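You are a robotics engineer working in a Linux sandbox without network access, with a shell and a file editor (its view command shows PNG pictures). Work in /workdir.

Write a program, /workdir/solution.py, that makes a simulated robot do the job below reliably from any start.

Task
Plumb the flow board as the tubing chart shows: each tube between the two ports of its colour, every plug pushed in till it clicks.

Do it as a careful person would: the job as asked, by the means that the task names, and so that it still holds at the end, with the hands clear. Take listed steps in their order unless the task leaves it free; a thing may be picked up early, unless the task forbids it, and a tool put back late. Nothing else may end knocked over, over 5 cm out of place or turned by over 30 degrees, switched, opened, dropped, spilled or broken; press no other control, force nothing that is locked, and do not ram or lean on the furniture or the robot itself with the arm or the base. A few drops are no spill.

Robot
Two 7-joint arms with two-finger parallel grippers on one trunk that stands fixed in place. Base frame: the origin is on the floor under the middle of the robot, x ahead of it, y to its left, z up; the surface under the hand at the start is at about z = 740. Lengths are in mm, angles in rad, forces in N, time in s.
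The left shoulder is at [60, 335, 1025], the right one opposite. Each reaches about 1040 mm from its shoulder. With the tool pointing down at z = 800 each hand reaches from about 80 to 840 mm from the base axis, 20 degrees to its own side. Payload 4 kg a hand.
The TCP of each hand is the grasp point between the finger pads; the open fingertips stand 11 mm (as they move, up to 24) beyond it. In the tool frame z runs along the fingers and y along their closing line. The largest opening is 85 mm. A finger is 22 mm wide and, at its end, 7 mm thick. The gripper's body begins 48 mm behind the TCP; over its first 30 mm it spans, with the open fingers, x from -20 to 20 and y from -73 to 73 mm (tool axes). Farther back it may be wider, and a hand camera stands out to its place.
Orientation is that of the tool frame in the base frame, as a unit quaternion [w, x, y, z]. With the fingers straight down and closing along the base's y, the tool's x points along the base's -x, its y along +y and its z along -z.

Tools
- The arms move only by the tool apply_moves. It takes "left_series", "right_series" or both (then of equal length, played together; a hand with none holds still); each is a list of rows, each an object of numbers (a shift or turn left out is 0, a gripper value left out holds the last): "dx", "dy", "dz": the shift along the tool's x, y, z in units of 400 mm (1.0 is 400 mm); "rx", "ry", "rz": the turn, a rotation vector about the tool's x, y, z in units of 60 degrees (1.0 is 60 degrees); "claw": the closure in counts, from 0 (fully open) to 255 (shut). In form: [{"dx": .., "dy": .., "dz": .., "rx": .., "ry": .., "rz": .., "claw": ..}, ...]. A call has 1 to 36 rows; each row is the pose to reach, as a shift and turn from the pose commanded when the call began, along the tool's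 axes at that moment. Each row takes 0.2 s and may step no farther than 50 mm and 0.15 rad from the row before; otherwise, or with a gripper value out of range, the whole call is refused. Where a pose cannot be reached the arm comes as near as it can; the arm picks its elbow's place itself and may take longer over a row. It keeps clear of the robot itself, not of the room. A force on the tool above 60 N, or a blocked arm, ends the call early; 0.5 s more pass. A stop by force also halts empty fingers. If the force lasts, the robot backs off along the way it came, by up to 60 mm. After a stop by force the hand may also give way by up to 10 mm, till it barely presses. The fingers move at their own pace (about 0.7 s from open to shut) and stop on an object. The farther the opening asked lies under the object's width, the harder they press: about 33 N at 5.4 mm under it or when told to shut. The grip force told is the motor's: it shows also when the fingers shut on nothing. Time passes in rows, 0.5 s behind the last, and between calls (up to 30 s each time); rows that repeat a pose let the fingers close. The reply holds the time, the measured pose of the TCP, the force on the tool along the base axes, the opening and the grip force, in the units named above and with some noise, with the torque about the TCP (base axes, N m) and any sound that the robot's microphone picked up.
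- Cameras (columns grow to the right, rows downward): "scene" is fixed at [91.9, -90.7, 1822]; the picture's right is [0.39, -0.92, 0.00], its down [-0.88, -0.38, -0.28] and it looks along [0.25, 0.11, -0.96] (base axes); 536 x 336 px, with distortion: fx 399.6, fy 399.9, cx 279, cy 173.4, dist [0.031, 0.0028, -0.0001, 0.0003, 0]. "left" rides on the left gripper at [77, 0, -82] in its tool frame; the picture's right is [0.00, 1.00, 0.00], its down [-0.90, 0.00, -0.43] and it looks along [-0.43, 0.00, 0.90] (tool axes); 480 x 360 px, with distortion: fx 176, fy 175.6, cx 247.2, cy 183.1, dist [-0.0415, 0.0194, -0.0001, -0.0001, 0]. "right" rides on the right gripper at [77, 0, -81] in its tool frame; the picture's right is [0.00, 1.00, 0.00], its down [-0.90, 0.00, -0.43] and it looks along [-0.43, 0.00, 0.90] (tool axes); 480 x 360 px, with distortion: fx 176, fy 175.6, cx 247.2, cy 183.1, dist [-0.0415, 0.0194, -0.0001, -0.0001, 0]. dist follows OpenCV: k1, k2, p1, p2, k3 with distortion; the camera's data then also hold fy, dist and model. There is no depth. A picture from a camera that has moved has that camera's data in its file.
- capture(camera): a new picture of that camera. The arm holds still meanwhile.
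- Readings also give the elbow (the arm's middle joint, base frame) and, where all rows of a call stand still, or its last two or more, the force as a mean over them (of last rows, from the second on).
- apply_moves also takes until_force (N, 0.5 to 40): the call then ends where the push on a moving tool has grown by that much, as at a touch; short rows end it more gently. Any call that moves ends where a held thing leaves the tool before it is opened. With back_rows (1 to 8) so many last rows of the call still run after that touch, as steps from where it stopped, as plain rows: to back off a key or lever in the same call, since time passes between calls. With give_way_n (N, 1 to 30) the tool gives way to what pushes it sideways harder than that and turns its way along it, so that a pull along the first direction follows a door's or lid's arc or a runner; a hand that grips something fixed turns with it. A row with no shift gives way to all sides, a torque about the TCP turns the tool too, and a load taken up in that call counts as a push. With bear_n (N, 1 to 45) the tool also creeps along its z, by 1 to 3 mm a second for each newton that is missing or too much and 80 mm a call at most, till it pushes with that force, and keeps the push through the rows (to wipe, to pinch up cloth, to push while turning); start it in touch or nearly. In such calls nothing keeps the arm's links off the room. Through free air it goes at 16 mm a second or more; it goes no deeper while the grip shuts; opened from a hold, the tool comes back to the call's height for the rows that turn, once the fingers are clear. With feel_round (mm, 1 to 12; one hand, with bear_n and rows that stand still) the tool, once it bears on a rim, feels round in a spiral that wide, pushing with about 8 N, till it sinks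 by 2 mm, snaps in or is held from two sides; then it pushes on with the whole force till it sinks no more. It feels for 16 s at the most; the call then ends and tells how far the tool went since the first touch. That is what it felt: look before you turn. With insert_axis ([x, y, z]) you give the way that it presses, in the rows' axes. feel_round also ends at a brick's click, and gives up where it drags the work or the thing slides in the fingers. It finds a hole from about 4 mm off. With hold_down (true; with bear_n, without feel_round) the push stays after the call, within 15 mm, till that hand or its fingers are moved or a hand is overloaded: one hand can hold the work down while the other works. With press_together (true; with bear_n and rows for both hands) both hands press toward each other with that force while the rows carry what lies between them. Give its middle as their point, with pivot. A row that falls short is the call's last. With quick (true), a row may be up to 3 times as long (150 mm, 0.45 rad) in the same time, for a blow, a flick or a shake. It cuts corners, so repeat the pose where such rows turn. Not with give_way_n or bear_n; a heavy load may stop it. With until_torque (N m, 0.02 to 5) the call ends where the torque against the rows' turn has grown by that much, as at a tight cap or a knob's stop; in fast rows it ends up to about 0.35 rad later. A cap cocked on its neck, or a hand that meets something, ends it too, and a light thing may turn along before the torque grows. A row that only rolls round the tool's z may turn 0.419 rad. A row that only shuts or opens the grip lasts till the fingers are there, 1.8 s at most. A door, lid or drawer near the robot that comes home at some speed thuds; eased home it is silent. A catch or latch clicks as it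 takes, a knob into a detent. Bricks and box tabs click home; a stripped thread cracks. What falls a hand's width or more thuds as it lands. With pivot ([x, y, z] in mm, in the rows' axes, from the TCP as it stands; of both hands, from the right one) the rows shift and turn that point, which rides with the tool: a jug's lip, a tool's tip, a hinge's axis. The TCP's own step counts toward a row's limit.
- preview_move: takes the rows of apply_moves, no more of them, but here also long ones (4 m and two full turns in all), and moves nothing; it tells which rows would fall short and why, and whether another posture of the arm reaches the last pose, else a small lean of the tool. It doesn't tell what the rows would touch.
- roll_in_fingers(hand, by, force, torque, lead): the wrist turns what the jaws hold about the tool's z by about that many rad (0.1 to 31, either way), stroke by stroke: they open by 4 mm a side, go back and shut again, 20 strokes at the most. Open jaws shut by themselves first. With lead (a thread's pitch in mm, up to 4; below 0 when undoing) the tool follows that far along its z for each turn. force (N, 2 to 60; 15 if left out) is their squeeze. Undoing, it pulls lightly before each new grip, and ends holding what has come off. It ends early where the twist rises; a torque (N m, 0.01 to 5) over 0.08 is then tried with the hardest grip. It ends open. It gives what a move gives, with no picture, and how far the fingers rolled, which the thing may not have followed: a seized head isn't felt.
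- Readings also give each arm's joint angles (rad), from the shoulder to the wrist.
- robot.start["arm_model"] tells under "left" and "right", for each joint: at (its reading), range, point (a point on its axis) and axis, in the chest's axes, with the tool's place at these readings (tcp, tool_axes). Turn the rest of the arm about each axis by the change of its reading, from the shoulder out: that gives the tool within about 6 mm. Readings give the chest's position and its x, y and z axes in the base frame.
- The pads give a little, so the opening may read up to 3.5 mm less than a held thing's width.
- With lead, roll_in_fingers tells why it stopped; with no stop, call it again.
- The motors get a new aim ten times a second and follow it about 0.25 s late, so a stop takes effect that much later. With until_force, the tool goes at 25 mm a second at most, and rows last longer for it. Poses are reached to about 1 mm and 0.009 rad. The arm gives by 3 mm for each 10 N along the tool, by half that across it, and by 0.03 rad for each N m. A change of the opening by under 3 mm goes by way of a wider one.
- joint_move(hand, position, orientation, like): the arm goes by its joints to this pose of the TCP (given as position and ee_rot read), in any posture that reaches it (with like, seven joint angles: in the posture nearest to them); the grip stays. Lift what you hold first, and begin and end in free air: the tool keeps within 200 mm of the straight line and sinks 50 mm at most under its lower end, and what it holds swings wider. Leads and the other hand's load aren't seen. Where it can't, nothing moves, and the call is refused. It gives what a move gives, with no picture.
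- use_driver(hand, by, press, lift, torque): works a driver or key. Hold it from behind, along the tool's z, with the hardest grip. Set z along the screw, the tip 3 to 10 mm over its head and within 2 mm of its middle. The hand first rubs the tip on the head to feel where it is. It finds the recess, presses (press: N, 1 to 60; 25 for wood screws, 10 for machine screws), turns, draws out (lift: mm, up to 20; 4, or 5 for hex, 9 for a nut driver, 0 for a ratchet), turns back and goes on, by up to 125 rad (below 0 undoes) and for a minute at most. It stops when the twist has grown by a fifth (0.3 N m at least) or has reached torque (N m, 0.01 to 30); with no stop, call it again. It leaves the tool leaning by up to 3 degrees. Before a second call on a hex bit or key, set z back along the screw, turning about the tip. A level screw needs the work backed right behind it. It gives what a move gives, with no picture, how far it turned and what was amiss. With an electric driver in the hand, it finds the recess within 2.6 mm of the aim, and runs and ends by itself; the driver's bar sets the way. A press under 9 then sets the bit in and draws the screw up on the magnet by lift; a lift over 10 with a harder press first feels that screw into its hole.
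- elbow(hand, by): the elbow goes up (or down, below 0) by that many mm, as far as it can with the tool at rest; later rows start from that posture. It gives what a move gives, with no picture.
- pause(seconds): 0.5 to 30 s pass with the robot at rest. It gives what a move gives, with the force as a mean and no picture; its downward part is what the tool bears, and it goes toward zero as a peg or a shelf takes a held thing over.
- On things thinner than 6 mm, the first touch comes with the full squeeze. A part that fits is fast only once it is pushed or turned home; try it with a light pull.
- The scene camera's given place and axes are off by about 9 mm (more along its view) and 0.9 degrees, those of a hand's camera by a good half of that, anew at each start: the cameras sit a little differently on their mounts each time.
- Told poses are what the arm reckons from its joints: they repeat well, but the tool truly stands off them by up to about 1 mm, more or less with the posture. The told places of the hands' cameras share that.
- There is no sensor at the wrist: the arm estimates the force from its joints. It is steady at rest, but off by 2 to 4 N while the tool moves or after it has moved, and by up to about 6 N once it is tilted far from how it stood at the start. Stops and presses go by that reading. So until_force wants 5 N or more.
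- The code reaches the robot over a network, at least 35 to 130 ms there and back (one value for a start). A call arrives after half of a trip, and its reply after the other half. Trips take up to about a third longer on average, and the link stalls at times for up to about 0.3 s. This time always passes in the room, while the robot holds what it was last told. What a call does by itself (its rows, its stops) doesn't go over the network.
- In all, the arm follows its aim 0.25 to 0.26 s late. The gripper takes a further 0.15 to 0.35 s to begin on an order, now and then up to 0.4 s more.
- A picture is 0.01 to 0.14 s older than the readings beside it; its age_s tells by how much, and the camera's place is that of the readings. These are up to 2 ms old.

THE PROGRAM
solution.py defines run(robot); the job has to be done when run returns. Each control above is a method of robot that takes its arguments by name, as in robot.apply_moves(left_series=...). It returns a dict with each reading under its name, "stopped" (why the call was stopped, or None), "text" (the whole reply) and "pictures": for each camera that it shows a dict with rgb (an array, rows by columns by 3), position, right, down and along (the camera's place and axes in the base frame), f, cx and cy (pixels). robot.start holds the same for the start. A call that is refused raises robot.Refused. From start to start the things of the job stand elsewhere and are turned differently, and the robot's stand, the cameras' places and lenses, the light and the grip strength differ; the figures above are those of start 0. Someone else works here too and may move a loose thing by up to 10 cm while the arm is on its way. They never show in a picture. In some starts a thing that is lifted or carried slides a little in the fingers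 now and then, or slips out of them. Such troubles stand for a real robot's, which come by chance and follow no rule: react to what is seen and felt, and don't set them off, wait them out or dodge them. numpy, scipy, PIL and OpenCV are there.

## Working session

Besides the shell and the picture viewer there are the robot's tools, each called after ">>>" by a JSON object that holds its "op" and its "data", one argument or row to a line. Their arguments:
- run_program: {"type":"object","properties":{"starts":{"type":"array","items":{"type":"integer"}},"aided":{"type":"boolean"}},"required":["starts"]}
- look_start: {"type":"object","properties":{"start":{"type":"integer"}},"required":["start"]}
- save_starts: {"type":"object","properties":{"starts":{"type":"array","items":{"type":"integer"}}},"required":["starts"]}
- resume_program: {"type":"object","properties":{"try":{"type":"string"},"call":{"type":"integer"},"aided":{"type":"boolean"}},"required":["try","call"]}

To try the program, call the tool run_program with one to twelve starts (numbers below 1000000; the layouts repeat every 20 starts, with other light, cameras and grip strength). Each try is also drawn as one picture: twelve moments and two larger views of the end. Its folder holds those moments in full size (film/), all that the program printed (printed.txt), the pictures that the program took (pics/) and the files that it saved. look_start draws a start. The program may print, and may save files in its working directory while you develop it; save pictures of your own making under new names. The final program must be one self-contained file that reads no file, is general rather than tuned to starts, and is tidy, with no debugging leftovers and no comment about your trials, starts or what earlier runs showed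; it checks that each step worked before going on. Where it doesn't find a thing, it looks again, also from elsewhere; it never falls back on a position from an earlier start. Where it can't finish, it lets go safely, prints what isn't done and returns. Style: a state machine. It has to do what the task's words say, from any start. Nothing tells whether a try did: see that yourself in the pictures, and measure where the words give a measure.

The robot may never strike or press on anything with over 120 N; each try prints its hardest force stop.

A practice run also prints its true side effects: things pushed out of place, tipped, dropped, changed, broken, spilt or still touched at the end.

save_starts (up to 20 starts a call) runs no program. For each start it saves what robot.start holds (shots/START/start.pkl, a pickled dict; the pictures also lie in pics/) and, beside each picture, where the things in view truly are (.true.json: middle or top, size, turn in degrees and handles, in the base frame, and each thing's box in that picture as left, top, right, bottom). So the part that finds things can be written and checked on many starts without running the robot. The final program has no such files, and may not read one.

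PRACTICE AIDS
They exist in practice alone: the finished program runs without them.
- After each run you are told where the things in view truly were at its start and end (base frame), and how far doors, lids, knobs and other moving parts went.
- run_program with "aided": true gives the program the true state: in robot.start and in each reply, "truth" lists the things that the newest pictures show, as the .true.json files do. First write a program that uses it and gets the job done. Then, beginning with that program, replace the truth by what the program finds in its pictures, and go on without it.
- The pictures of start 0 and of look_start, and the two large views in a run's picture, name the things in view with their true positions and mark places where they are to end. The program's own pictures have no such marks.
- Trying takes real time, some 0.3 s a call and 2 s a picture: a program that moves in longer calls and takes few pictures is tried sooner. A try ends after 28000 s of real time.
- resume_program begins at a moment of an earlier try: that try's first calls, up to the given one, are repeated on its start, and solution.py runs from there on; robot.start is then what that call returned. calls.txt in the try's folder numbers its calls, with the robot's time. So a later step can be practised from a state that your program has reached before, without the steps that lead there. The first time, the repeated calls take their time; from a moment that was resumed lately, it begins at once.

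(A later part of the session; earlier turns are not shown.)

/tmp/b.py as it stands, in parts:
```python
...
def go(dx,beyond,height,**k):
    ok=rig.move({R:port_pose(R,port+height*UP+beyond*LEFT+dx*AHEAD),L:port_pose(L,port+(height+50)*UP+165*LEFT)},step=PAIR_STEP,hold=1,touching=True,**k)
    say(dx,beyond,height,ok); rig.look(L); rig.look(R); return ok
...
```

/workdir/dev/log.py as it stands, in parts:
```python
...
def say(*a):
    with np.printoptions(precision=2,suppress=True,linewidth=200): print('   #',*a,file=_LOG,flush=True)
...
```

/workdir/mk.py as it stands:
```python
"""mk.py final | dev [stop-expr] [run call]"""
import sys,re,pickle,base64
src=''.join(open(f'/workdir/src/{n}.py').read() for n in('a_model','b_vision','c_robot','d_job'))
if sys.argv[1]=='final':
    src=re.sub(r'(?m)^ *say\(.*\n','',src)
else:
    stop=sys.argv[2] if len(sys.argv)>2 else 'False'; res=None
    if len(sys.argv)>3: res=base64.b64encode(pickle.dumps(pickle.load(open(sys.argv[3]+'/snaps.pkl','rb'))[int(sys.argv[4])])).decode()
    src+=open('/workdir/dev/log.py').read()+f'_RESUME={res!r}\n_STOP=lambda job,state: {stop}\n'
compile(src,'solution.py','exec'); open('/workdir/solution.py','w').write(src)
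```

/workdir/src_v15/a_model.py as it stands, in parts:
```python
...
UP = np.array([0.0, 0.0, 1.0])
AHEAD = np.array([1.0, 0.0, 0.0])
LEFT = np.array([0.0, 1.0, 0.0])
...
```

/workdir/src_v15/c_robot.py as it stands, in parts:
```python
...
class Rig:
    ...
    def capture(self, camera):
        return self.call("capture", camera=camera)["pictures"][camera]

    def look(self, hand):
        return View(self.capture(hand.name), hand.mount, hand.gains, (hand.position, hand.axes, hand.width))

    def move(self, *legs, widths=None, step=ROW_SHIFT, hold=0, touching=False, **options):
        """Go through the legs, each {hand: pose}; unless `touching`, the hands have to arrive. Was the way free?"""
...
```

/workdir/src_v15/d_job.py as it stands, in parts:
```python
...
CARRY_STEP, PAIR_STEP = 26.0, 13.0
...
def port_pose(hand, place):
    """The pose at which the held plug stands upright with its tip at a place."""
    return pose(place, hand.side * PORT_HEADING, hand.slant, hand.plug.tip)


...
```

```bash
cd /workdir && cat src/a_model.py && cat dev/x_noose.py && cat /tmp/b0.py && cat /tmp/b.py && cat dev/sv.py
```

```text
"""Plumb the flow board as its tubing chart shows.

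The program finds the board, calibrates both hand cameras on its ports and reads the chart.
For each tube, one hand lifts a plug so that the other plug hangs tip down, where the second
hand takes it. If the first hand's hold doesn't suit for pushing, the hands change roles and
it takes its plug anew in the same way. Then both plugs are pushed into their ports till they
click. At the end the cameras check every port. Lengths are in mm, angles in degrees.
"""
import contextlib
import itertools
import re
from collections import Counter
from dataclasses import dataclass
from enum import Enum, auto

import cv2
import numpy as np
from scipy.ndimage import maximum_filter
from scipy.optimize import least_squares
from scipy.spatial.transform import Rotation

# ---------------------------------------------------------------- the things of the job

TABLE_Z = 740.0
COLOURS = ("red", "yellow", "green", "blue", "black")

# Board frame: u to the right along the long side, v away from the robot, z up from the table.
PLATE_HALF = (175.0, 98.0)
PLATE_TOP = 17.0
PORT_TOP = 45.0
PORTS = {
    "pump": (-140, 30), "injector 1": (-77, -33), "injector 2": (-77, 13),
    "injector 3": (-31, 13), "injector 4": (-31, -33), "column in": (20, 60),
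    "column out": (145, 60), "cell in": (85, -15), "cell out": (130, -15), "waste": (40, -68),
}
RINGED_PORTS = [name for name in PORTS if not name.startswith("column")]
RING_RADIUS, HOLE_RADIUS = 9.0, 3.0
# Middle, half size, corner radius, height, colour on the board, colour on the chart.
BLOCKS = [
    ((-140, 45), (22.5, 42.5), 0, 45, (55, 115, 120), (95, 155, 145)),
    ((-54, -10), (50, 50), 50, 45, (75, 75, 85), (150, 150, 150)),
    ((82, 60), (48, 7), 0, 39, (125, 85, 170), (130, 130, 130)),
    ((20, 60), (15, 15), 0, 45, (225, 195, 150), (170, 140, 95)),
    ((145, 60), (15, 15), 0, 45, (225, 195, 150), (170, 140, 95)),
    ((108, -22), (41, 25), 0, 45, (95, 98, 112), (140, 140, 145)),
    ((40, -68), (18, 18), 0, 45, (230, 125, 45), (195, 125, 65)),
]
PLATE_RGB, PAPER_RGB = (165, 162, 162), (190, 182, 165)

# The chart is a leaning sheet with an enlarged drawing of the board.
CHART_HALF_WIDTH, CHART_LENGTH, CHART_DEPTH, CHART_LEAN = 210.0, 300.0, 195.0, 62.0
CHART_SCALE, CHART_MIDDLE = 1.1, 167.0
# The colours of the dots on its ports, as shares of the paper's colour.
INKS = {"red": (0.73, 0.25, 0.23), "yellow": (0.92, 0.77, 0.22), "green": (0.31, 0.60, 0.34),
        "blue": (0.24, 0.38, 0.75), "black": (0.23, 0.21, 0.19)}

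# Parts of a plug: from and to along its axis (0 is its middle, the tip is ahead), and radius.
NECK, BODY, TIP = (-20.0, -14.0, 3.5), (-14.0, 10.0, 7.0), (10.0, 20.0, 2.5)
TUBE_RADIUS = 1.6
LOOP_REACH = 135.0  # a seated tube stays this near to the point between the necks of its plugs
LOOP_LEAN = 45.0  # and the hands leave it leaning toward the robot by about this much

UP = np.array([0.0, 0.0, 1.0])
AHEAD = np.array([1.0, 0.0, 0.0])
LEFT = np.array([0.0, 1.0, 0.0])
FINGERS_DOWN = np.diag([1.0, -1.0, -1.0])


# ---------------------------------------------------------------- geometry

def unit(vectors):
    return vectors / (np.linalg.norm(vectors, axis=-1, keepdims=True) + 1e-12)


def level(heading):
    """The level unit vector with this heading."""
    angle = np.radians(heading)
    return np.stack([np.cos(angle), np.sin(angle), 0 * angle], axis=-1)


def heading_of(vector):
    return np.degrees(np.arctan2(vector[1], vector[0]))


def wrapped(angle):
    return (angle + 180) % 360 - 180


def turn(axis, angle):
    return Rotation.from_rotvec(np.radians(angle) * axis).as_matrix()


def tool_axes(heading, roll=0.0, lean=0.0):
    """Fingers down, the camera on the side of `heading`; the wrist leans to that side and rolls across."""
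    return turn(UP, heading) @ turn(AHEAD, roll) @ turn(LEFT, lean) @ FINGERS_DOWN


def lattice(*ranges):
    return np.stack(np.meshgrid(*ranges, indexing="ij"), axis=-1).reshape(-1, len(ranges))


def climb(score, start, spread, rounds=10, count=300):
    """Maximise a vectorised score near `start` by the cross-entropy method."""
    random = np.random.default_rng(0)
    best = middle = np.array(start, float)
    spread = np.array(spread, float)
    for _ in range(rounds):
        tries = np.vstack([best, middle + spread * random.standard_normal((count, len(best)))])
        scores = score(tries)
        elite = tries[np.argsort(-scores)[:count // 12]]
        best, middle = elite[0], elite.mean(axis=0)
        spread = 0.3 * spread + 0.7 * elite.std(axis=0)
    return best, scores.max()


class Frame:
    """The place of a thing that stands on the table."""

    def __init__(self, x, y, z, yaw):
        self.origin = np.array([x, y, z], float)
        self.yaw = yaw
        self.axes = turn(UP, yaw)

    def to_base(self, points):
        return self.origin + np.asarray(points, float) @ self.axes.T

    def to_local(self, points):
        return (points - self.origin) @ self.axes


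@dataclass
class Plug:
    middle: np.ndarray
    axis: np.ndarray
    score: float = 0.0

    @property
    def tip(self):
        return self.middle + TIP[1] * self.axis

    def distance(self, place):
        return np.linalg.norm(self.middle - place)

    def above(self, table_z):
        """The plug, raised and levelled as far as it would otherwise sink into the table."""
        gap = max(self.middle[2] - BODY[2] - table_z, 0)
        slope = np.clip(self.axis[2], -gap / BODY[1], -gap / BODY[0])
        middle = np.append(self.middle[:2], table_z + BODY[2] + gap)
        return Plug(middle, unit(np.append(self.axis[:2], slope)), self.score)


def port_place(board, name):
    return board.to_base([*PORTS[name], PORT_TOP])


def seated_plug(board, name):
    return Plug(port_place(board, name) + BODY[1] * UP, -UP)


def outline_gap(points, middle, half, radius=0.0):
    """Distance of points from a rounded rectangle, negative inside."""
    over = np.abs(points[..., :2] - middle) - half + radius
    return np.linalg.norm(np.maximum(over, 0), axis=-1) + np.minimum(over.max(axis=-1), 0) - radius


def board_height(local, margin=0.0, plugged=()):
    """Height of the board, with plugs in these ports, over the table at points of its own frame."""
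    height = PLATE_TOP * (outline_gap(local, (0, 0), PLATE_HALF) < margin)
    for middle, half, radius, top, _, _ in BLOCKS:
        height = np.maximum(height, top * (outline_gap(local, middle, half, radius) < margin))
    for name in plugged:
        on_plug = outline_gap(local, PORTS[name], BODY[2], BODY[2]) < margin
        height = np.maximum(height, (PORT_TOP + BODY[1] - NECK[0]) * on_plug)
    return height


def chart_height(local, margin):
    """Height of the chart over the table at points of its frame, whose origin is at its foot."""
    lean = np.radians(CHART_LEAN)
    rise = np.clip((local[..., 1] + margin) * np.tan(lean), 0, CHART_LENGTH * np.sin(lean) + margin)
    half = (CHART_HALF_WIDTH, CHART_DEPTH / 2)
    return rise * (outline_gap(local, (0, CHART_DEPTH / 2), half) < margin)


def on_chart(uv):
    """Where points of the board are drawn, in the chart's frame."""
    lean = np.radians(CHART_LEAN)
    rise = CHART_MIDDLE + CHART_SCALE * uv[..., 1]
    return np.stack([CHART_SCALE * uv[..., 0], rise * np.cos(lean), rise * np.sin(lean)], axis=-1)


def finger_end(width):
    """How far the fingertips stand beyond the TCP at this opening."""
    return np.interp(width, (0, 14, 35, 60, 85), (24.2, 24.0, 23.0, 18.8, 11.0))


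def finger_boxes(width):
    """Boxes around both fingers and their links, as (low, high) for tool x, y and z."""
    end, half = finger_end(width), width / 2
    boxes = [((-11, 11), (half - 0.5, half + 10), (end - 38, end)),
             ((-14, 14), (half + 2, half + 26), (end - 56, end - 36)),
             ((-14, 14), (half + 8, min(half + 44, 73)), (end - 64, end - 44)),
             ((-20, 20), (0, 73), (-80, -46))]
    return boxes + [(x, (-y[1], -y[0]), z) for x, y, z in boxes]


def hand_points(width):
    """Points all over the hand, its camera and its wrist, in the tool frame."""
    bulk = [((-50, 45), (-45, 45), (-360, -80)), ((45, 98), (-25, 25), (-125, -78)),
            ((45, 85), (-50, 50), (-200, -140))]
    return np.vstack([lattice(*(np.linspace(*span, 5) for span in box))
                      for box in finger_boxes(width) + bulk])

"""x_noose.py BODYFILE : dev build whose run() restores start 819's calibration and runs the body"""
import sys,subprocess,pickle,base64
subprocess.run(['python','mk.py','dev','False'])
sn=pickle.load(open('runs/072_start819/snaps.pkl','rb')); sn=sn[max(sn)]
open('solution.py','a').write(f'''
def run(robot):
    import base64
    job=Job(robot); rig=job.rig; _JOB[:]=job,'X'
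    _restore(job,_pk.loads(base64.b64decode({base64.b64encode(pickle.dumps(sn)).decode()!r})))
    L,R=job.hands
    rig.call("pause",seconds=0.5)
    job.colour='red'; job.seated=set(PORTS)-{{'pump','injector 1'}}; rig.heard['snap']=8
    for h in (L,R):
        if h.on_plug: h.plug=Plug(np.array([4.,0,20.5]),np.array([.643,0,.766])) if h is L else Plug(np.array([-1.5,0,24.7]),np.array([.669,0,.743])); h.ready=True
'''+''.join('    '+l for l in open(sys.argv[1])))
port=port_place(R.board,'injector 1')
def go(dx,beyond,height,**k):
    ok=rig.move({R:port_pose(R,port+height*UP+beyond*LEFT+dx*AHEAD),L:port_pose(L,port+(height+50)*UP+165*LEFT)},step=PAIR_STEP,hold=1,touching=True,**k)
    say(dx,beyond,height,ok); rig.look(L); rig.look(R); return ok
port=port_place(R.board,'injector 1')
def go(dx,beyond,height,**k):
    ok=rig.move({R:port_pose(R,port+height*UP+beyond*LEFT+dx*AHEAD),L:port_pose(L,port+(height+50)*UP+165*LEFT)},step=PAIR_STEP,hold=1,touching=True,**k)
    say(dx,beyond,height,ok); rig.look(L); rig.look(R); return ok
go(0,60,35)
go(-50,60,35,until_force=6)
go(-50,60,150,until_force=6)
go(0,0,150,until_force=6)
go(0,0,25,until_force=6)
go(30,-90,150,until_force=6)
exec(open('dev/tv.py').read())
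ims=[]
def cr(f,sc,flip):
    v=pview(f); c=v.project(np.array([460,80,850.])); S=250
    M=np.array([[sc,0,S/2-c[0]*sc],[0,sc,S/2-c[1]*sc]])
    im=cv2.warpAffine(np.clip(255*(v.rgb/255)**.7,0,255).astype(np.uint8)[...,::-1].copy(),M,(S,S),flags=cv2.INTER_CUBIC)
    return im[::-1,::-1].copy() if flip else im
r=sys.argv[1]
rows=[[cr(f,2.6,0) for f in sorted(glob.glob(f'runs/{r}/c*_scene.pkl'))[-6:]],[cr(f,1.4,1) for f in sorted(glob.glob(f'runs/{r}/c*_left.pkl'))[-6:]],[cv2.resize(load(f)['pic']['rgb'][::-1,::-1,::-1],(250,250),interpolation=cv2.INTER_AREA) for f in sorted(glob.glob(f'runs/{r}/c*_right.pkl'))[-6:]]]
cv2.imwrite('v/a.png',np.vstack([np.hstack(x) for x in rows if x]))
```

```bash
cd /workdir && ls runs | tail -8 && python dev/sv.py 075_start819 && python mk.py dev "False" && cp v/a.png v/noose.png
```

```text
071_start818
071_start819
071_start820
071_start821
072_start819
073_start819
074_start819
075_start819
```

View /workdir/v/noose.png

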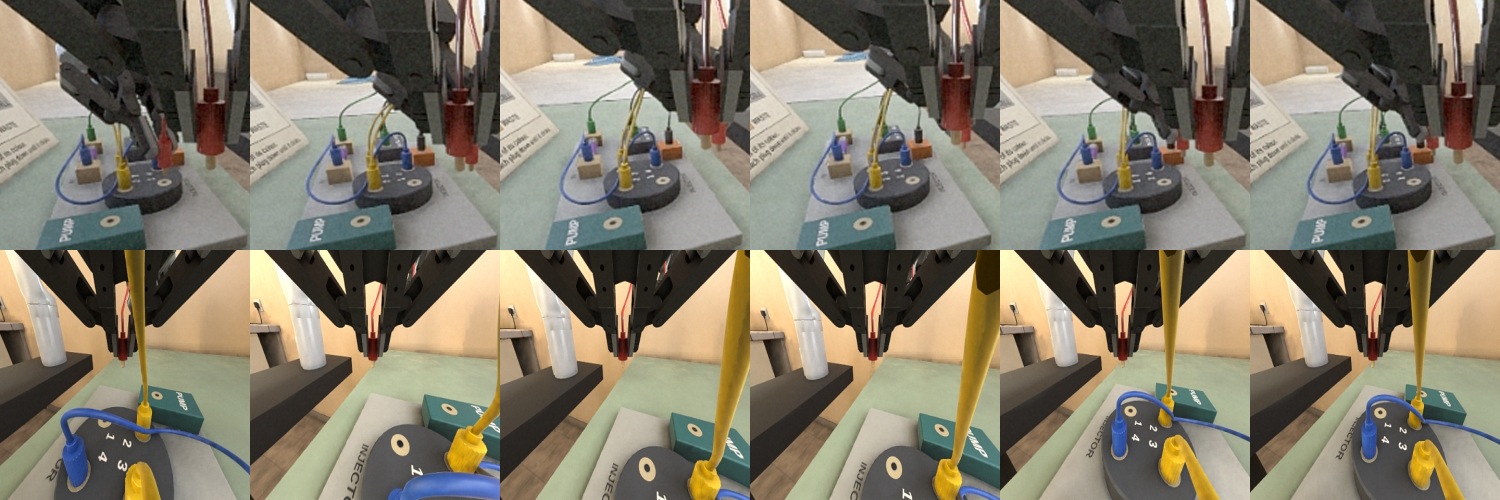

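```bash
cd /workdir && cp /tmp/b0.py /tmp/b.py && cat >> /tmp/b.py <<'E'
B=45
rig.move(*({R:port_pose(R,port+h*UP+b*LEFT),L:port_pose(L,port+(h+50)*UP+165*LEFT)} for b,h in ((B,150),(B,90))),step=PAIR_STEP)
rig.look(L); rig.look(R)
go(0,B,55)
go(0,B,25)
go(0,0,25,until_force=6)
go(0,0,150,until_force=6)
E
python dev/x_noose.py /tmp/b.py; sed -n 288,345p runs/071_start819/calls.txt | cut -c1-200
```

```text
288 524.9 s apply_moves
289 524.9 s capture
290 526.2 s apply_moves
291 527.4 s apply_moves
292 532.4 s apply_moves
293 537.3 s apply_moves
294 539.3 s apply_moves
295 539.3 s capture
296 541.1 s apply_moves
297 542.0 s apply_moves
298 543.0 s apply_moves
299 544.0 s apply_moves
300 544.9 s apply_moves
301 545.9 s apply_moves
302 546.8 s apply_moves
303 547.8 s apply_moves
304 548.5 s apply_moves
305 550.5 s apply_moves
306 551.6 s apply_moves
307 553.2 s apply_moves
308 554.1 s apply_moves
309 560.8 s apply_moves
310 562.7 s apply_moves
311 571.8 s apply_moves
312 576.2 s apply_moves
313 576.2 s capture
314 579.3 s apply_moves
315 579.6 s capture
316 583.1 s apply_moves
317 583.1 s capture
318 584.9 s apply_moves
319 585.9 s apply_moves
320 586.8 s apply_moves
321 587.8 s apply_moves
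322 588.7 s apply_moves
323 589.7 s apply_moves
324 590.6 s apply_moves
325 591.4 s apply_moves
326 592.5 s apply_moves
327 593.6 s apply_moves
328 600.1 s apply_moves
329 603.1 s apply_moves
330 604.9 s apply_moves
331 605.0 s capture
332 605.0 s capture
333 606.3 s apply_moves
334 607.2 s apply_moves
335 608.0 s apply_moves
336 608.9 s apply_moves
```

>>> {"op": "resume_program", "data": {
  "try": "071_start819",
  "call": 291
}}

```text
start 819: the program ran to its end; ended at 544 s after 17 calls; force stops 0; side effects: flow red tube a is still touched; flow red tube b is still touched; flow yellow tube is still touched; picture: runs/076_start819/film.png
truly, at the start (base frame, mm): red tube middle [458.0, -204.0, 743.0]; red tube plug middle [365.0, -174.0, 747.0], turned 90.0 degrees; red tube plug middle [367.0, -240.0, 747.0], turned 90.0 degrees; yellow tube middle [604.0, -213.0, 743.0]; yellow tube plug middle [585.0, -56.0, 747.0], turned 4.0 degrees; yellow tube plug middle [623.0, -370.0, 747.0], turned -177.0 degrees; blue tube middle [543.0, -341.0, 743.0]; blue tube plug middle [456.0, -296.0, 747.0], turned 80.0 degrees; blue tube plug middle [448.0, -361.0, 747.0], turned 80.0 degrees; green tube middle [562.0, 393.0, 743.0]; green tube plug middle [496.0, 465.0, 747.0], turned 60.0 degrees; green tube plug middle [465.0, 407.0, 747.0], turned 60.0 degrees; black tube middle [450.0, 306.0, 743.0]; black tube plug middle [360.0, 344.0, 747.0], turned 85.0 degrees; black tube plug middle [357.0, 278.0, 747.0], turned 85.0 degrees; flow board middle [458.0, 51.0, 762.0], turned -89.0 degrees
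truly, at the end (base frame, mm): red tube middle [433.0, 216.0, 944.0]; red tube plug middle [425.0, 292.0, 894.0], turned 95.0 degrees; red tube plug middle [420.0, 146.0, 840.0], turned -68.0 degrees; yellow tube middle [470.0, 49.0, 854.0]; yellow tube plug middle [470.0, 126.0, 796.0], turned 73.0 degrees; yellow tube plug middle [470.0, 80.0, 796.0], turned -69.0 degrees; blue tube middle [495.0, 97.0, 810.0]; blue tube plug middle [424.0, 81.0, 795.0], turned 92.0 degrees; blue tube plug middle [518.0, 31.0, 795.0], turned -71.0 degrees; green tube middle [450.0, -106.0, 853.0]; green tube plug middle [519.0, -94.0, 795.0], turned -49.0 degrees; green tube plug middle [444.0, -35.0, 796.0], turned 71.0 degrees; black tube middle [391.0, -71.0, 862.0]; black tube plug middle [390.0, 10.0, 796.0], turned 71.0 degrees; black tube plug middle [444.0, -80.0, 795.0], turned -94.0 degrees; flow board middle [458.0, 51.0, 762.0], turned -89.0 degrees
```

```bash
cd /workdir && cat runs/076_start819/log.txt | tail; python dev/sv.py 076_start819
```

```text
10 t540.3 r35 capture c010_left
11 t540.3 r36 capture c011_right
12 t542.7 r45 moves | L [428.5, 301.4, 898.6] h70 r-0 l40 F[-2, 0, 0] w13.5 g33 q[-0.0, 0.7, 0.5, 1.8, -0.7, 1.4, -0.4] | R [429.5, 125.5, 847.1] h-69 r-0 l43 F[2, 2, -1] w13.5 g33 q[0.7, 0.8, 0.2, 1.6, -1.2, 1.0, -0.9] {'until_force': 6} ["stopped in row 4 (right hand): the force on the tool changed by as much as was asked; the commanded pose now lies on the row's line, as far along as the tool got"]
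   # 0 0 25 False
13 t542.7 r46 capture c013_left
14 t542.7 r46 capture c014_right
15 t544.3 r53 moves | L [428.1, 300.9, 912.4] h70 r-0 l40 F[-3, 0, 1] w13.5 g32 q[-0.0, 0.6, 0.5, 1.8, -0.7, 1.5, -0.4] | R [426.9, 128.1, 858.5] h-68 r-0 l43 F[2, 2, -2] w13.5 g33 q[0.7, 0.8, 0.2, 1.6, -1.1, 1.0, -0.9] {'until_force': 6} ["stopped in row 2 (right hand): the force on the tool changed by as much as was asked; the commanded pose now lies on the row's line, as far along as the tool got"]
   # 0 0 150 False
16 t544.3 r53 capture c016_left
17 t544.3 r54 capture c017_right
```

View /workdir/v/a.png

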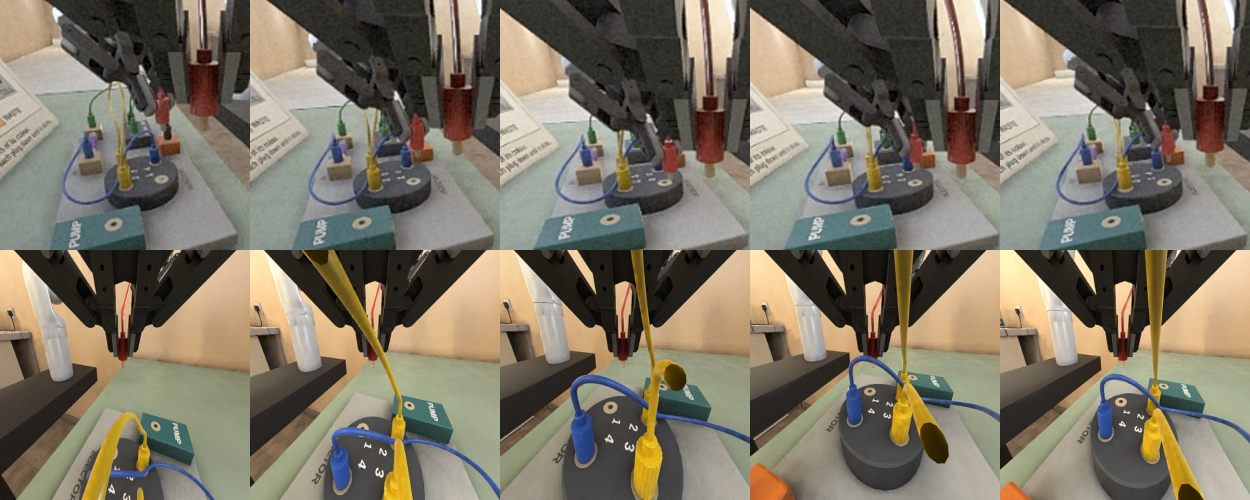

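```bash
cd /workdir && cp /tmp/b0.py /tmp/b.py && cat >> /tmp/b.py <<'E'
def way(*w,**k):
    ok=rig.move(*({R:port_pose(R,port+h*UP+b*LEFT+d*AHEAD),L:port_pose(L,port+(h+50)*UP+165*LEFT+d*AHEAD)} for d,b,h in w),step=PAIR_STEP,hold=1,**k)
    say(w,ok); rig.look(L); rig.look(R)
way((0,60,150),(0,60,25))
way((0,0,25),touching=True,until_force=7)
way((0,60,25),(-130,60,25),touching=True,until_force=8)
way((-130,60,150),touching=True,until_force=8)
way((0,60,150),(0,60,25),touching=True,until_force=8)
way((0,0,25),touching=True,until_force=7)
E
python dev/x_noose.py /tmp/b.py
```

```text
(no output)
```

>>> {"op": "resume_program", "data": {
  "try": "071_start819",
  "call": 291
}}

```text
start 819: the program ran to its end; ended at 557 s after 21 calls; force stops 0; side effects: flow red tube a is still touched; flow red tube b is still touched; flow yellow tube is still touched; picture: runs/077_start819/film.png
truly, at the start (base frame, mm): red tube middle [458.0, -204.0, 743.0]; red tube plug middle [365.0, -174.0, 747.0], turned 90.0 degrees; red tube plug middle [367.0, -240.0, 747.0], turned 90.0 degrees; yellow tube middle [604.0, -213.0, 743.0]; yellow tube plug middle [585.0, -56.0, 747.0], turned 4.0 degrees; yellow tube plug middle [623.0, -370.0, 747.0], turned -177.0 degrees; blue tube middle [543.0, -341.0, 743.0]; blue tube plug middle [456.0, -296.0, 747.0], turned 80.0 degrees; blue tube plug middle [448.0, -361.0, 747.0], turned 80.0 degrees; green tube middle [562.0, 393.0, 743.0]; green tube plug middle [496.0, 465.0, 747.0], turned 60.0 degrees; green tube plug middle [465.0, 407.0, 747.0], turned 60.0 degrees; black tube middle [450.0, 306.0, 743.0]; black tube plug middle [360.0, 344.0, 747.0], turned 85.0 degrees; black tube plug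 middle [357.0, 278.0, 747.0], turned 85.0 degrees; flow board middle [458.0, 51.0, 762.0], turned -89.0 degrees
truly, at the end (base frame, mm): red tube middle [416.0, 216.0, 942.0]; red tube plug middle [405.0, 292.0, 890.0], turned 95.0 degrees; red tube plug middle [402.0, 146.0, 838.0], turned -68.0 degrees; yellow tube middle [459.0, 49.0, 854.0]; yellow tube plug middle [469.0, 126.0, 797.0], turned 69.0 degrees; yellow tube plug middle [470.0, 79.0, 796.0], turned -71.0 degrees; blue tube middle [495.0, 97.0, 810.0]; blue tube plug middle [424.0, 81.0, 795.0], turned 92.0 degrees; blue tube plug middle [518.0, 31.0, 795.0], turned -71.0 degrees; green tube middle [450.0, -106.0, 853.0]; green tube plug middle [519.0, -94.0, 795.0], turned -49.0 degrees; green tube plug middle [444.0, -35.0, 796.0], turned 71.0 degrees; black tube middle [391.0, -71.0, 862.0]; black tube plug middle [390.0, 10.0, 796.0], turned 71.0 degrees; black tube plug middle [444.0, -80.0, 795.0], turned -94.0 degrees; flow board middle [458.0, 51.0, 762.0], turned -89.0 degrees
```

```bash
cd /workdir && grep -v capture runs/077_start819/log.txt | cut -c1-260; python dev/sv.py 077_start819
```

```text
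1 t528.5 r3 pause {'seconds': 0.5} 
2 t533.4 r16 moves | L [424.4, 179.5, 1009.7] h75 r1 l42 F[-2, -2, 1] w13.5 g32 q[0.2, 0.4, 0.4, 1.8, -0.8, 1.5, -0.8] | R [429.9, 74.0, 1076.1] h-77 r0 l32 F[2, 0, 0] w13.5 g33 q[0.8, 0.4, 0.4, 1.4, -0.7, 1.3, -1.6]  
3 t538.4 r30 moves | L [428.7, 301.8, 901.9] h70 r-0 l40 F[-2, 0, 1] w13.5 g32 q[-0.0, 0.7, 0.5, 1.8, -0.7, 1.4, -0.4] | R [431.2, 169.9, 849.5] h-70 r-0 l42 F[3, 0, 0] w13.5 g33 q[0.7, 0.8, 0.2, 1.5, -1.2, 1.0, -1.0]  
4 t539.3 r33 moves | L [427.9, 300.7, 898.5] h70 r-0 l40 F[-3, -1, 1] w13.5 g32 q[-0.0, 0.7, 0.5, 1.8, -0.7, 1.4, -0.4] | R [430.0, 170.7, 847.7] h-70 r0 l42 F[2, 0, 1] w13.5 g33 q[0.7, 0.9, 0.2, 1.5, -1.2, 1.0, -1.0]  
   # ((0, 60, 150), (0, 60, 25)) True
7 t542.4 r45 moves | L [427.9, 301.9, 898.5] h70 r-0 l40 F[-2, 0, 0] w13.5 g33 q[-0.0, 0.7, 0.5, 1.8, -0.7, 1.4, -0.4] | R [429.6, 124.2, 846.6] h-70 r-0 l43 F[1, 3, 0] w13.5 g32 q[0.6, 0.8, 0.2, 1.6, -1.2, 1.0, -0.9] {'until_force': 7} ["stopped in row 5 (rig
   # ((0, 0, 25),) False
10 t549.1 r71 moves | L [331.5, 300.5, 898.4] h70 r0 l40 F[-2, 0, 0] w13.5 g33 q[-0.1, 0.5, 0.5, 2.1, -0.6, 1.3, -0.2] | R [338.4, 170.2, 847.2] h-69 r0 l42 F[6, 1, -2] w13.5 g33 q[0.8, 0.7, 0.1, 1.8, -1.3, 0.8, -0.9] {'until_force': 8} ["stopped in row 13 (ri
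   # ((0, 60, 25), (-130, 60, 25)) False
13 t550.7 r76 moves | L [328.9, 300.5, 910.3] h70 r0 l40 F[-2, -1, 0] w13.5 g33 q[-0.1, 0.5, 0.5, 2.1, -0.6, 1.3, -0.3] | R [338.3, 170.6, 856.2] h-68 r0 l43 F[5, 2, -2] w13.5 g33 q[0.8, 0.7, 0.1, 1.8, -1.2, 0.8, -0.9] {'until_force': 8} ["stopped in row 2 (ri
   # ((-130, 60, 150),) False
16 t553.1 r84 moves | L [351.3, 301.3, 936.8] h70 r0 l40 F[-2, 0, 0] w13.5 g32 q[-0.1, 0.5, 0.5, 2.0, -0.6, 1.4, -0.3] | R [357.6, 171.3, 878.6] h-67 r-1 l44 F[4, 2, -3] w13.5 g33 q[0.8, 0.7, 0.1, 1.7, -1.2, 0.9, -1.0] {'until_force': 8} ["stopped in row 4 (ri
   # ((0, 60, 150), (0, 60, 25)) False
19 t557.1 r95 moves | L [408.4, 300.9, 908.7] h70 r0 l40 F[-3, 0, 0] w13.5 g33 q[-0.1, 0.6, 0.5, 1.8, -0.7, 1.4, -0.4] | R [409.4, 128.3, 856.1] h-69 r-0 l43 F[2, 5, -2] w13.5 g33 q[0.7, 0.8, 0.2, 1.7, -1.2, 1.0, -0.9] {'until_force': 7} ["stopped in row 7 (ri
   # ((0, 0, 25),) False
```

View /workdir/v/a.png

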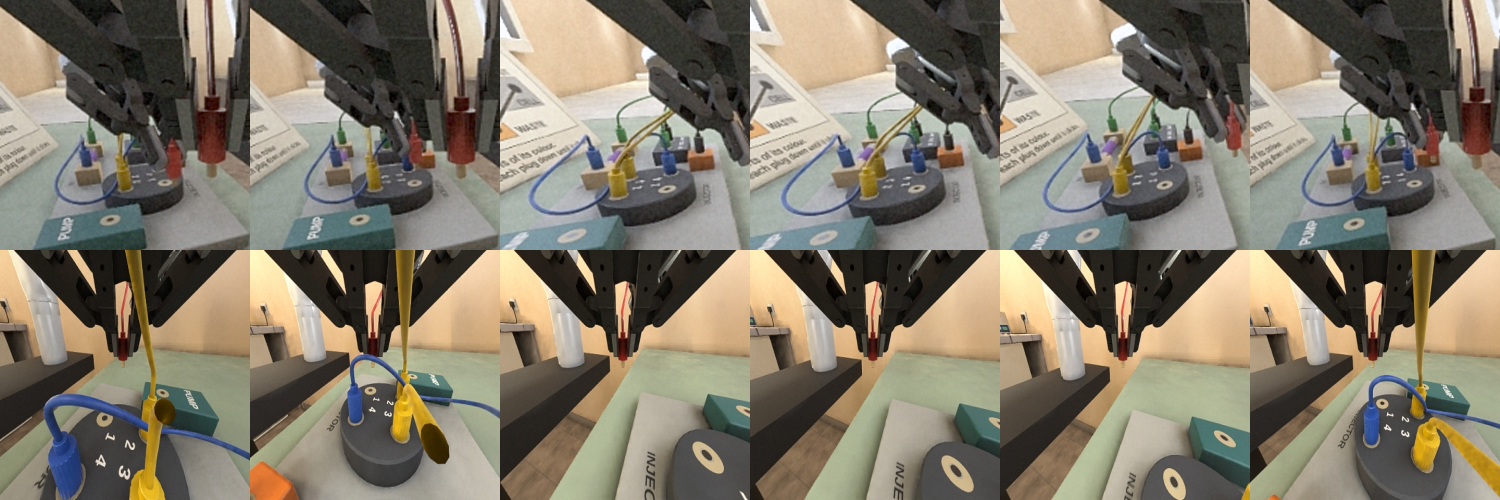

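```bash
cd /workdir && cp /tmp/b0.py /tmp/b.py && cat >> /tmp/b.py <<'E'
def way(*w,**k):
    ok=rig.move(*({R:port_pose(R,port+h*UP+b*LEFT+d*AHEAD),L:port_pose(L,port+(h+50)*UP+max(165,b+110)*LEFT+d*AHEAD)} for d,b,h in w),step=PAIR_STEP,hold=1,**k)
    say(w,ok); rig.look(L); rig.look(R); rig.capture('scene')
way((0,60,150),(0,60,25))
way((0,0,25),touching=True,until_force=7)
way((0,60,25),(-30,130,25),touching=True,until_force=8)
way((-50,190,45),touching=True,until_force=8)
way((-50,190,150),touching=True,until_force=8)
way((0,60,150),(0,60,25),(0,0,25),touching=True,until_force=8)
E
python dev/x_noose.py /tmp/b.py
```

```text
(no output)
```

>>> {"op": "resume_program", "data": {
  "try": "071_start819",
  "call": 291
}}

```text
start 819: the program ran to its end; ended at 558 s after 27 calls; force stops 0; side effects: flow red tube a is still touched; flow red tube b is still touched; flow yellow tube is still touched; picture: runs/078_start819/film.png
truly, at the start (base frame, mm): red tube middle [458.0, -204.0, 743.0]; red tube plug middle [365.0, -174.0, 747.0], turned 90.0 degrees; red tube plug middle [367.0, -240.0, 747.0], turned 90.0 degrees; yellow tube middle [604.0, -213.0, 743.0]; yellow tube plug middle [585.0, -56.0, 747.0], turned 4.0 degrees; yellow tube plug middle [623.0, -370.0, 747.0], turned -177.0 degrees; blue tube middle [543.0, -341.0, 743.0]; blue tube plug middle [456.0, -296.0, 747.0], turned 80.0 degrees; blue tube plug middle [448.0, -361.0, 747.0], turned 80.0 degrees; green tube middle [562.0, 393.0, 743.0]; green tube plug middle [496.0, 465.0, 747.0], turned 60.0 degrees; green tube plug middle [465.0, 407.0, 747.0], turned 60.0 degrees; black tube middle [450.0, 306.0, 743.0]; black tube plug middle [360.0, 344.0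, 747.0], turned 85.0 degrees; black tube plug middle [357.0, 278.0, 747.0], turned 85.0 degrees; flow board middle [458.0, 51.0, 762.0], turned -89.0 degrees
truly, at the end (base frame, mm): red tube middle [400.0, 316.0, 1002.0]; red tube plug middle [393.0, 378.0, 950.0], turned 95.0 degrees; red tube plug middle [395.0, 267.0, 889.0], turned -69.0 degrees; yellow tube middle [452.0, 118.0, 880.0]; yellow tube plug middle [469.0, 128.0, 797.0], turned 69.0 degrees; yellow tube plug middle [470.0, 83.0, 796.0], turned -70.0 degrees; blue tube middle [495.0, 97.0, 810.0]; blue tube plug middle [424.0, 81.0, 795.0], turned 92.0 degrees; blue tube plug middle [518.0, 31.0, 795.0], turned -71.0 degrees; green tube middle [450.0, -106.0, 853.0]; green tube plug middle [519.0, -94.0, 795.0], turned -49.0 degrees; green tube plug middle [444.0, -35.0, 796.0], turned 71.0 degrees; black tube middle [391.0, -71.0, 862.0]; black tube plug middle [390.0, 10.0, 796.0], turned 71.0 degrees; black tube plug middle [444.0, -80.0, 795.0], turned -94.0 degrees; flow board middle [458.0, 51.0, 762.0], turned -89.0 degrees
```

```bash
cd /workdir && grep -v capture runs/078_start819/log.txt | cut -c1-260; python dev/sv.py 078_start819
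```

```text
1 t528.5 r2 pause {'seconds': 0.5} 
2 t533.4 r11 moves | L [423.9, 183.0, 1010.3] h76 r1 l42 F[-2, -1, 0] w13.5 g32 q[0.2, 0.4, 0.4, 1.8, -0.8, 1.5, -0.8] | R [430.7, 73.7, 1076.0] h-77 r-0 l32 F[2, 0, 0] w13.5 g33 q[0.8, 0.4, 0.4, 1.4, -0.7, 1.3, -1.6]  
3 t538.4 r23 moves | L [428.5, 306.2, 900.1] h70 r0 l40 F[-2, 0, 1] w13.5 g32 q[-0.1, 0.7, 0.5, 1.8, -0.7, 1.5, -0.4] | R [430.9, 169.8, 849.4] h-70 r0 l42 F[3, 0, 0] w13.5 g33 q[0.7, 0.8, 0.2, 1.5, -1.1, 1.0, -1.0]  
4 t539.3 r25 moves | L [428.5, 305.4, 899.3] h70 r0 l40 F[-3, 0, 1] w13.5 g33 q[-0.1, 0.7, 0.5, 1.8, -0.7, 1.5, -0.4] | R [431.1, 170.0, 848.3] h-70 r-0 l42 F[2, 0, 1] w13.5 g32 q[0.7, 0.9, 0.2, 1.5, -1.1, 1.0, -1.0]  
   # ((0, 60, 150), (0, 60, 25)) True
8 t542.4 r36 moves | L [427.6, 302.5, 898.0] h70 r-0 l40 F[-2, 0, 0] w13.5 g33 q[-0.0, 0.7, 0.5, 1.8, -0.7, 1.4, -0.4] | R [428.2, 125.7, 847.2] h-69 r-0 l42 F[1, 3, 0] w13.5 g33 q[0.7, 0.8, 0.2, 1.6, -1.2, 1.0, -0.9] {'until_force': 7} ["stopped in row 5 (rig
   # ((0, 0, 25),) False
12 t548.2 r57 moves | L [397.9, 376.0, 899.1] h70 r-0 l40 F[-2, -1, 0] w13.5 g33 q[-0.2, 0.7, 0.5, 1.8, -0.6, 1.5, -0.2] | R [403.4, 238.2, 847.4] h-70 r0 l42 F[2, -2, 0] w13.5 g33 q[0.8, 0.9, 0.2, 1.4, -1.2, 0.9, -1.2] {'until_force': 8} 
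   # ((0, 60, 25), (-30, 130, 25)) True
16 t552.0 r68 moves | L [377.9, 436.3, 918.0] h70 r0 l40 F[-2, -2, -1] w13.5 g33 q[-0.3, 0.7, 0.5, 1.7, -0.5, 1.6, -0.2] | R [383.5, 298.6, 865.4] h-70 r-0 l42 F[5, -4, -3] w13.5 g33 q[0.9, 0.9, 0.2, 1.3, -1.1, 0.9, -1.3] {'until_force': 8} 
   # ((-50, 190, 45),) True
20 t553.8 r76 moves | L [378.3, 435.7, 936.0] h70 r0 l40 F[-2, 0, 0] w13.5 g32 q[-0.3, 0.6, 0.5, 1.7, -0.5, 1.6, -0.2] | R [386.5, 294.7, 875.8] h-70 r-0 l44 F[4, -4, -3] w13.5 g33 q[0.9, 0.9, 0.2, 1.3, -1.1, 0.9, -1.3] {'until_force': 8} ["stopped in row 3 (r
   # ((-50, 190, 150),) False
24 t557.3 r86 moves | L [396.2, 387.6, 968.5] h70 r0 l40 F[-2, -1, 0] w13.5 g33 q[-0.2, 0.6, 0.5, 1.7, -0.6, 1.7, -0.3] | R [402.9, 248.2, 906.9] h-70 r-0 l45 F[4, -1, -2] w13.5 g33 q[0.8, 0.8, 0.2, 1.4, -1.1, 1.0, -1.2] {'until_force': 8} ["stopped in row 6 (
   # ((0, 60, 150), (0, 60, 25), (0, 0, 25)) False
```

View /workdir/v/a.png

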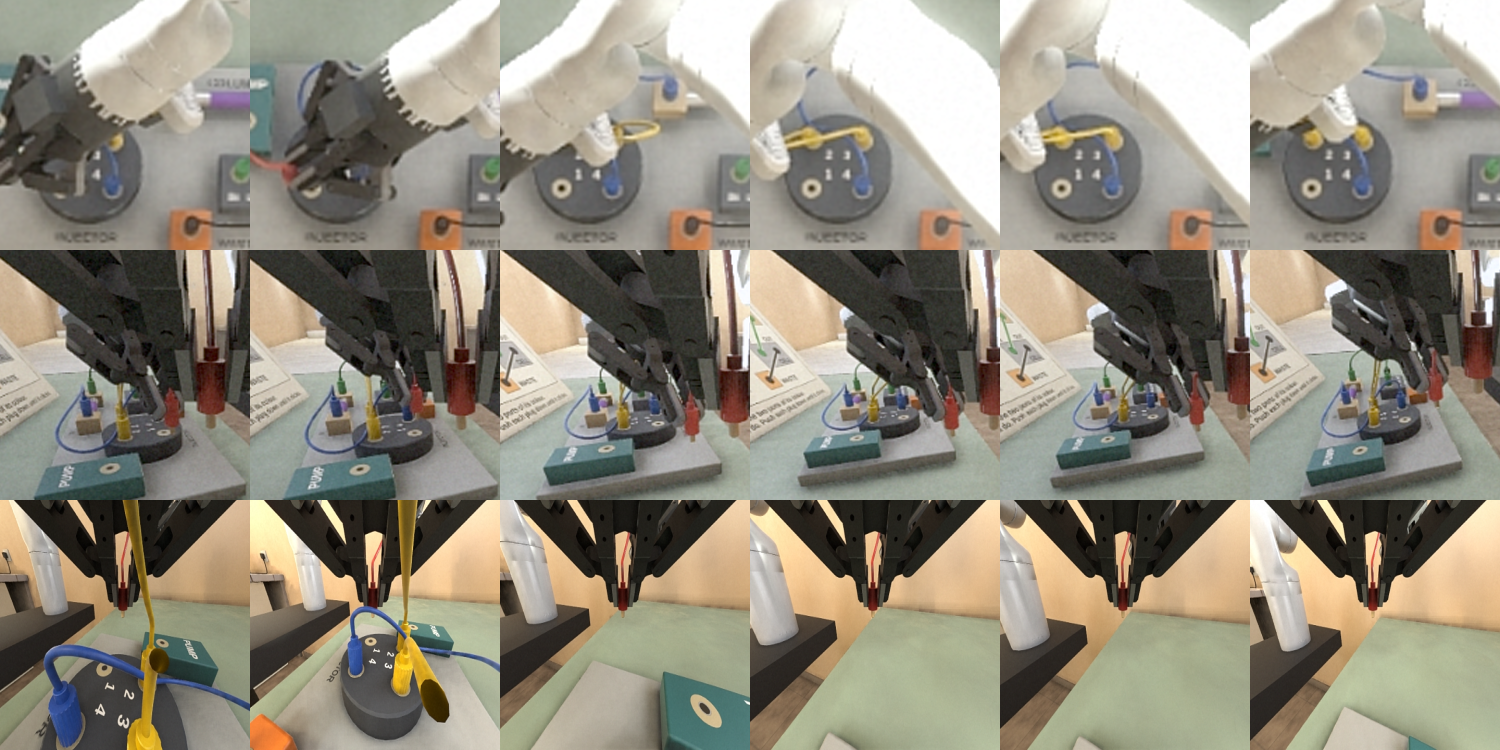

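```bash
cd /workdir && cp /tmp/b0.py /tmp/b1.py && cat >> /tmp/b1.py <<'E'
def way(*w,**k):
    ok=rig.move(*({R:port_pose(R,port+h*UP+b*LEFT+d*AHEAD),L:port_pose(L,port+(h+50)*UP+max(165,b+110)*LEFT+d*AHEAD)} for d,b,h in w),step=PAIR_STEP,hold=1,**k)
    say(w,ok); rig.look(L); rig.look(R); rig.capture('scene')
E
cp /tmp/b1.py /tmp/b.py; cat >> /tmp/b.py <<'E'
way((0,60,150),(0,60,25))
way((0,0,25),touching=True,until_force=7)
way((0,100,20),touching=True,until_force=8)
way((-70,100,20),touching=True,until_force=8)
way((-70,100,150),touching=True,until_force=8)
way((0,0,150),(0,0,25),touching=True,until_force=8)
E
python dev/x_noose.py /tmp/b.py
```

```text
(no output)
```

>>> {"op": "resume_program", "data": {
  "try": "071_start819",
  "call": 291
}}

```text
start 819: the program ran to its end; ended at 556 s after 27 calls; force stops 0; side effects: flow red tube a is still touched; flow red tube b is still touched; flow yellow tube is still touched; picture: runs/079_start819/film.png
truly, at the start (base frame, mm): red tube middle [458.0, -204.0, 743.0]; red tube plug middle [365.0, -174.0, 747.0], turned 90.0 degrees; red tube plug middle [367.0, -240.0, 747.0], turned 90.0 degrees; yellow tube middle [604.0, -213.0, 743.0]; yellow tube plug middle [585.0, -56.0, 747.0], turned 4.0 degrees; yellow tube plug middle [623.0, -370.0, 747.0], turned -177.0 degrees; blue tube middle [543.0, -341.0, 743.0]; blue tube plug middle [456.0, -296.0, 747.0], turned 80.0 degrees; blue tube plug middle [448.0, -361.0, 747.0], turned 80.0 degrees; green tube middle [562.0, 393.0, 743.0]; green tube plug middle [496.0, 465.0, 747.0], turned 60.0 degrees; green tube plug middle [465.0, 407.0, 747.0], turned 60.0 degrees; black tube middle [450.0, 306.0, 743.0]; black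 tube plug middle [360.0, 344.0, 747.0], turned 85.0 degrees; black tube plug middle [357.0, 278.0, 747.0], turned 85.0 degrees; flow board middle [458.0, 51.0, 762.0], turned -89.0 degrees
truly, at the end (base frame, mm): red tube middle [368.0, 268.0, 986.0]; red tube plug middle [363.0, 330.0, 932.0], turned 95.0 degrees; red tube plug middle [363.0, 217.0, 875.0], turned -68.0 degrees; yellow tube middle [438.0, 91.0, 874.0]; yellow tube plug middle [468.0, 127.0, 796.0], turned 69.0 degrees; yellow tube plug middle [469.0, 82.0, 796.0], turned -70.0 degrees; blue tube middle [495.0, 97.0, 810.0]; blue tube plug middle [424.0, 81.0, 795.0], turned 92.0 degrees; blue tube plug middle [518.0, 31.0, 795.0], turned -71.0 degrees; green tube middle [450.0, -106.0, 853.0]; green tube plug middle [519.0, -94.0, 795.0], turned -49.0 degrees; green tube plug middle [444.0, -35.0, 796.0], turned 71.0 degrees; black tube middle [391.0, -71.0, 862.0]; black tube plug middle [390.0, 10.0, 796.0], turned 71.0 degrees; black tube plug middle [444.0, -80.0, 795.0], turned -94.0 degrees; flow board middle [458.0, 51.0, 762.0], turned -89.0 degrees
```

```bash
cd /workdir && grep '#' runs/079_start819/log.txt | cut -c1-260; python dev/sv.py 079_start819
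```

```text
   # ((0, 60, 150), (0, 60, 25)) True
   # ((0, 0, 25),) False
   # ((0, 100, 20),) True
   # ((-70, 100, 20),) True
   # ((-70, 100, 150),) False
   # ((0, 0, 150), (0, 0, 25)) False
```

View /workdir/v/a.png

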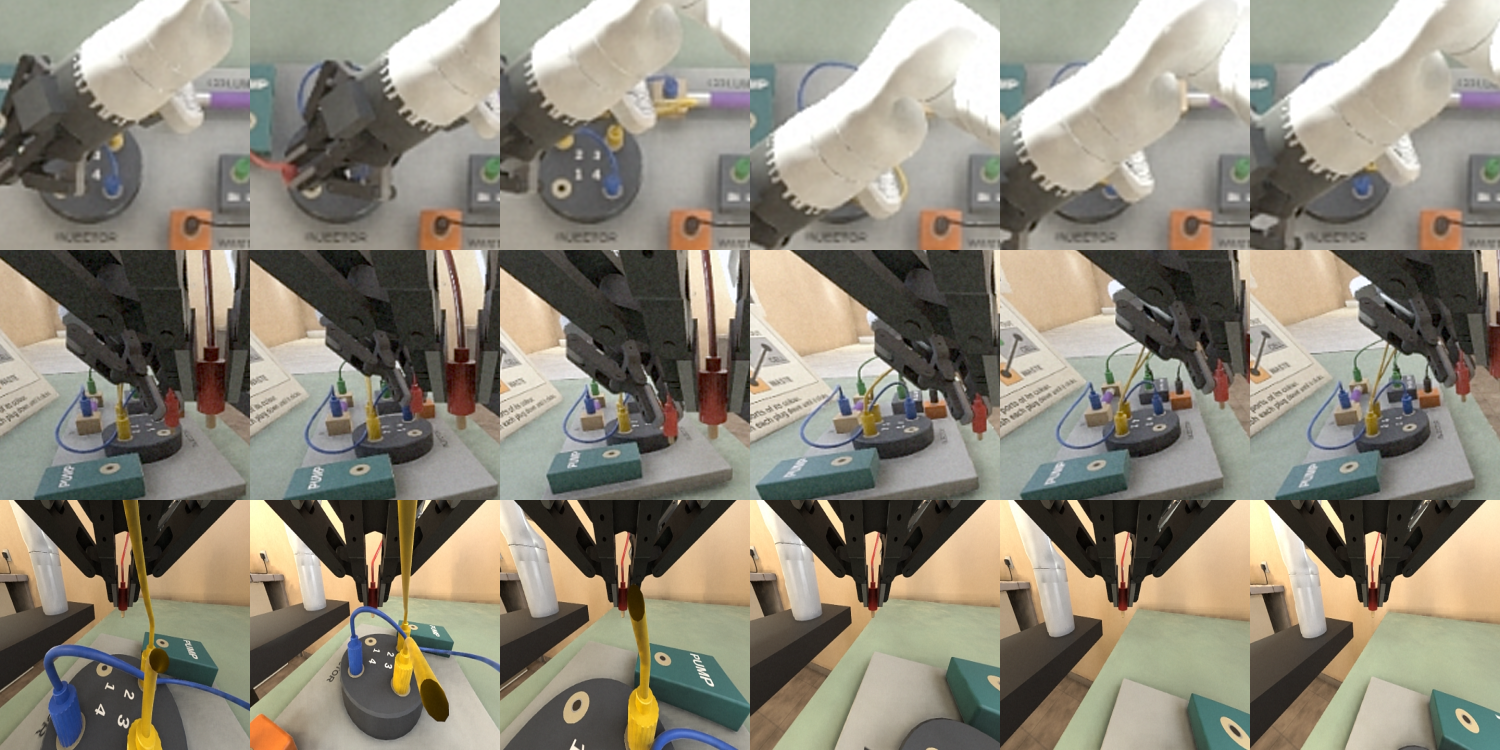

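```bash
cd /workdir && cp /tmp/b1.py /tmp/b.py; cat >> /tmp/b.py <<'E'
way((0,60,150),(0,60,25))
way((0,0,25),touching=True,until_force=7)
way((0,60,25),touching=True,until_force=8)
way((70,60,25),touching=True,until_force=8)
way((70,60,150),touching=True,until_force=8)
way((0,0,150),(0,0,25),touching=True,until_force=8)
E
python dev/x_noose.py /tmp/b.py
```

```text
(no output)
```

>>> {"op": "resume_program", "data": {
  "try": "071_start819",
  "call": 291
}}

```text
start 819: the program ran to its end; ended at 565 s after 27 calls; force stops 0; side effects: flow red tube a is still touched; flow red tube b is still touched; flow yellow tube is still touched; picture: runs/080_start819/film.png
truly, at the start (base frame, mm): red tube middle [458.0, -204.0, 743.0]; red tube plug middle [365.0, -174.0, 747.0], turned 90.0 degrees; red tube plug middle [367.0, -240.0, 747.0], turned 90.0 degrees; yellow tube middle [604.0, -213.0, 743.0]; yellow tube plug middle [585.0, -56.0, 747.0], turned 4.0 degrees; yellow tube plug middle [623.0, -370.0, 747.0], turned -177.0 degrees; blue tube middle [543.0, -341.0, 743.0]; blue tube plug middle [456.0, -296.0, 747.0], turned 80.0 degrees; blue tube plug middle [448.0, -361.0, 747.0], turned 80.0 degrees; green tube middle [562.0, 393.0, 743.0]; green tube plug middle [496.0, 465.0, 747.0], turned 60.0 degrees; green tube plug middle [465.0, 407.0, 747.0], turned 60.0 degrees; black tube middle [450.0, 306.0, 743.0]; black tube plug middle [360.0, 344.0, 747.0], turned 85.0 degrees; black tube plug middle [357.0, 278.0, 747.0], turned 85.0 degrees; flow board middle [458.0, 51.0, 762.0], turned -89.0 degrees
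truly, at the end (base frame, mm): red tube middle [440.0, 208.0, 928.0]; red tube plug middle [424.0, 292.0, 880.0], turned 95.0 degrees; red tube plug middle [423.0, 128.0, 829.0], turned -69.0 degrees; yellow tube middle [471.0, 56.0, 842.0]; yellow tube plug middle [470.0, 127.0, 796.0], turned 72.0 degrees; yellow tube plug middle [470.0, 81.0, 796.0], turned -69.0 degrees; blue tube middle [495.0, 97.0, 810.0]; blue tube plug middle [424.0, 81.0, 795.0], turned 92.0 degrees; blue tube plug middle [518.0, 31.0, 795.0], turned -71.0 degrees; green tube middle [450.0, -106.0, 853.0]; green tube plug middle [519.0, -94.0, 795.0], turned -49.0 degrees; green tube plug middle [444.0, -35.0, 796.0], turned 71.0 degrees; black tube middle [391.0, -71.0, 862.0]; black tube plug middle [390.0, 10.0, 796.0], turned 71.0 degrees; black tube plug middle [444.0, -80.0, 795.0], turned -94.0 degrees; flow board middle [458.0, 51.0, 762.0], turned -89.0 degrees
```

```bash
cd /workdir && grep '#' runs/080_start819/log.txt | cut -c1-260; python dev/sv.py 080_start819
```

```text
   # ((0, 60, 150), (0, 60, 25)) True
   # ((0, 0, 25),) False
   # ((0, 60, 25),) True
   # ((70, 60, 25),) True
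   # ((70, 60, 150),) True
   # ((0, 0, 150), (0, 0, 25)) True
```

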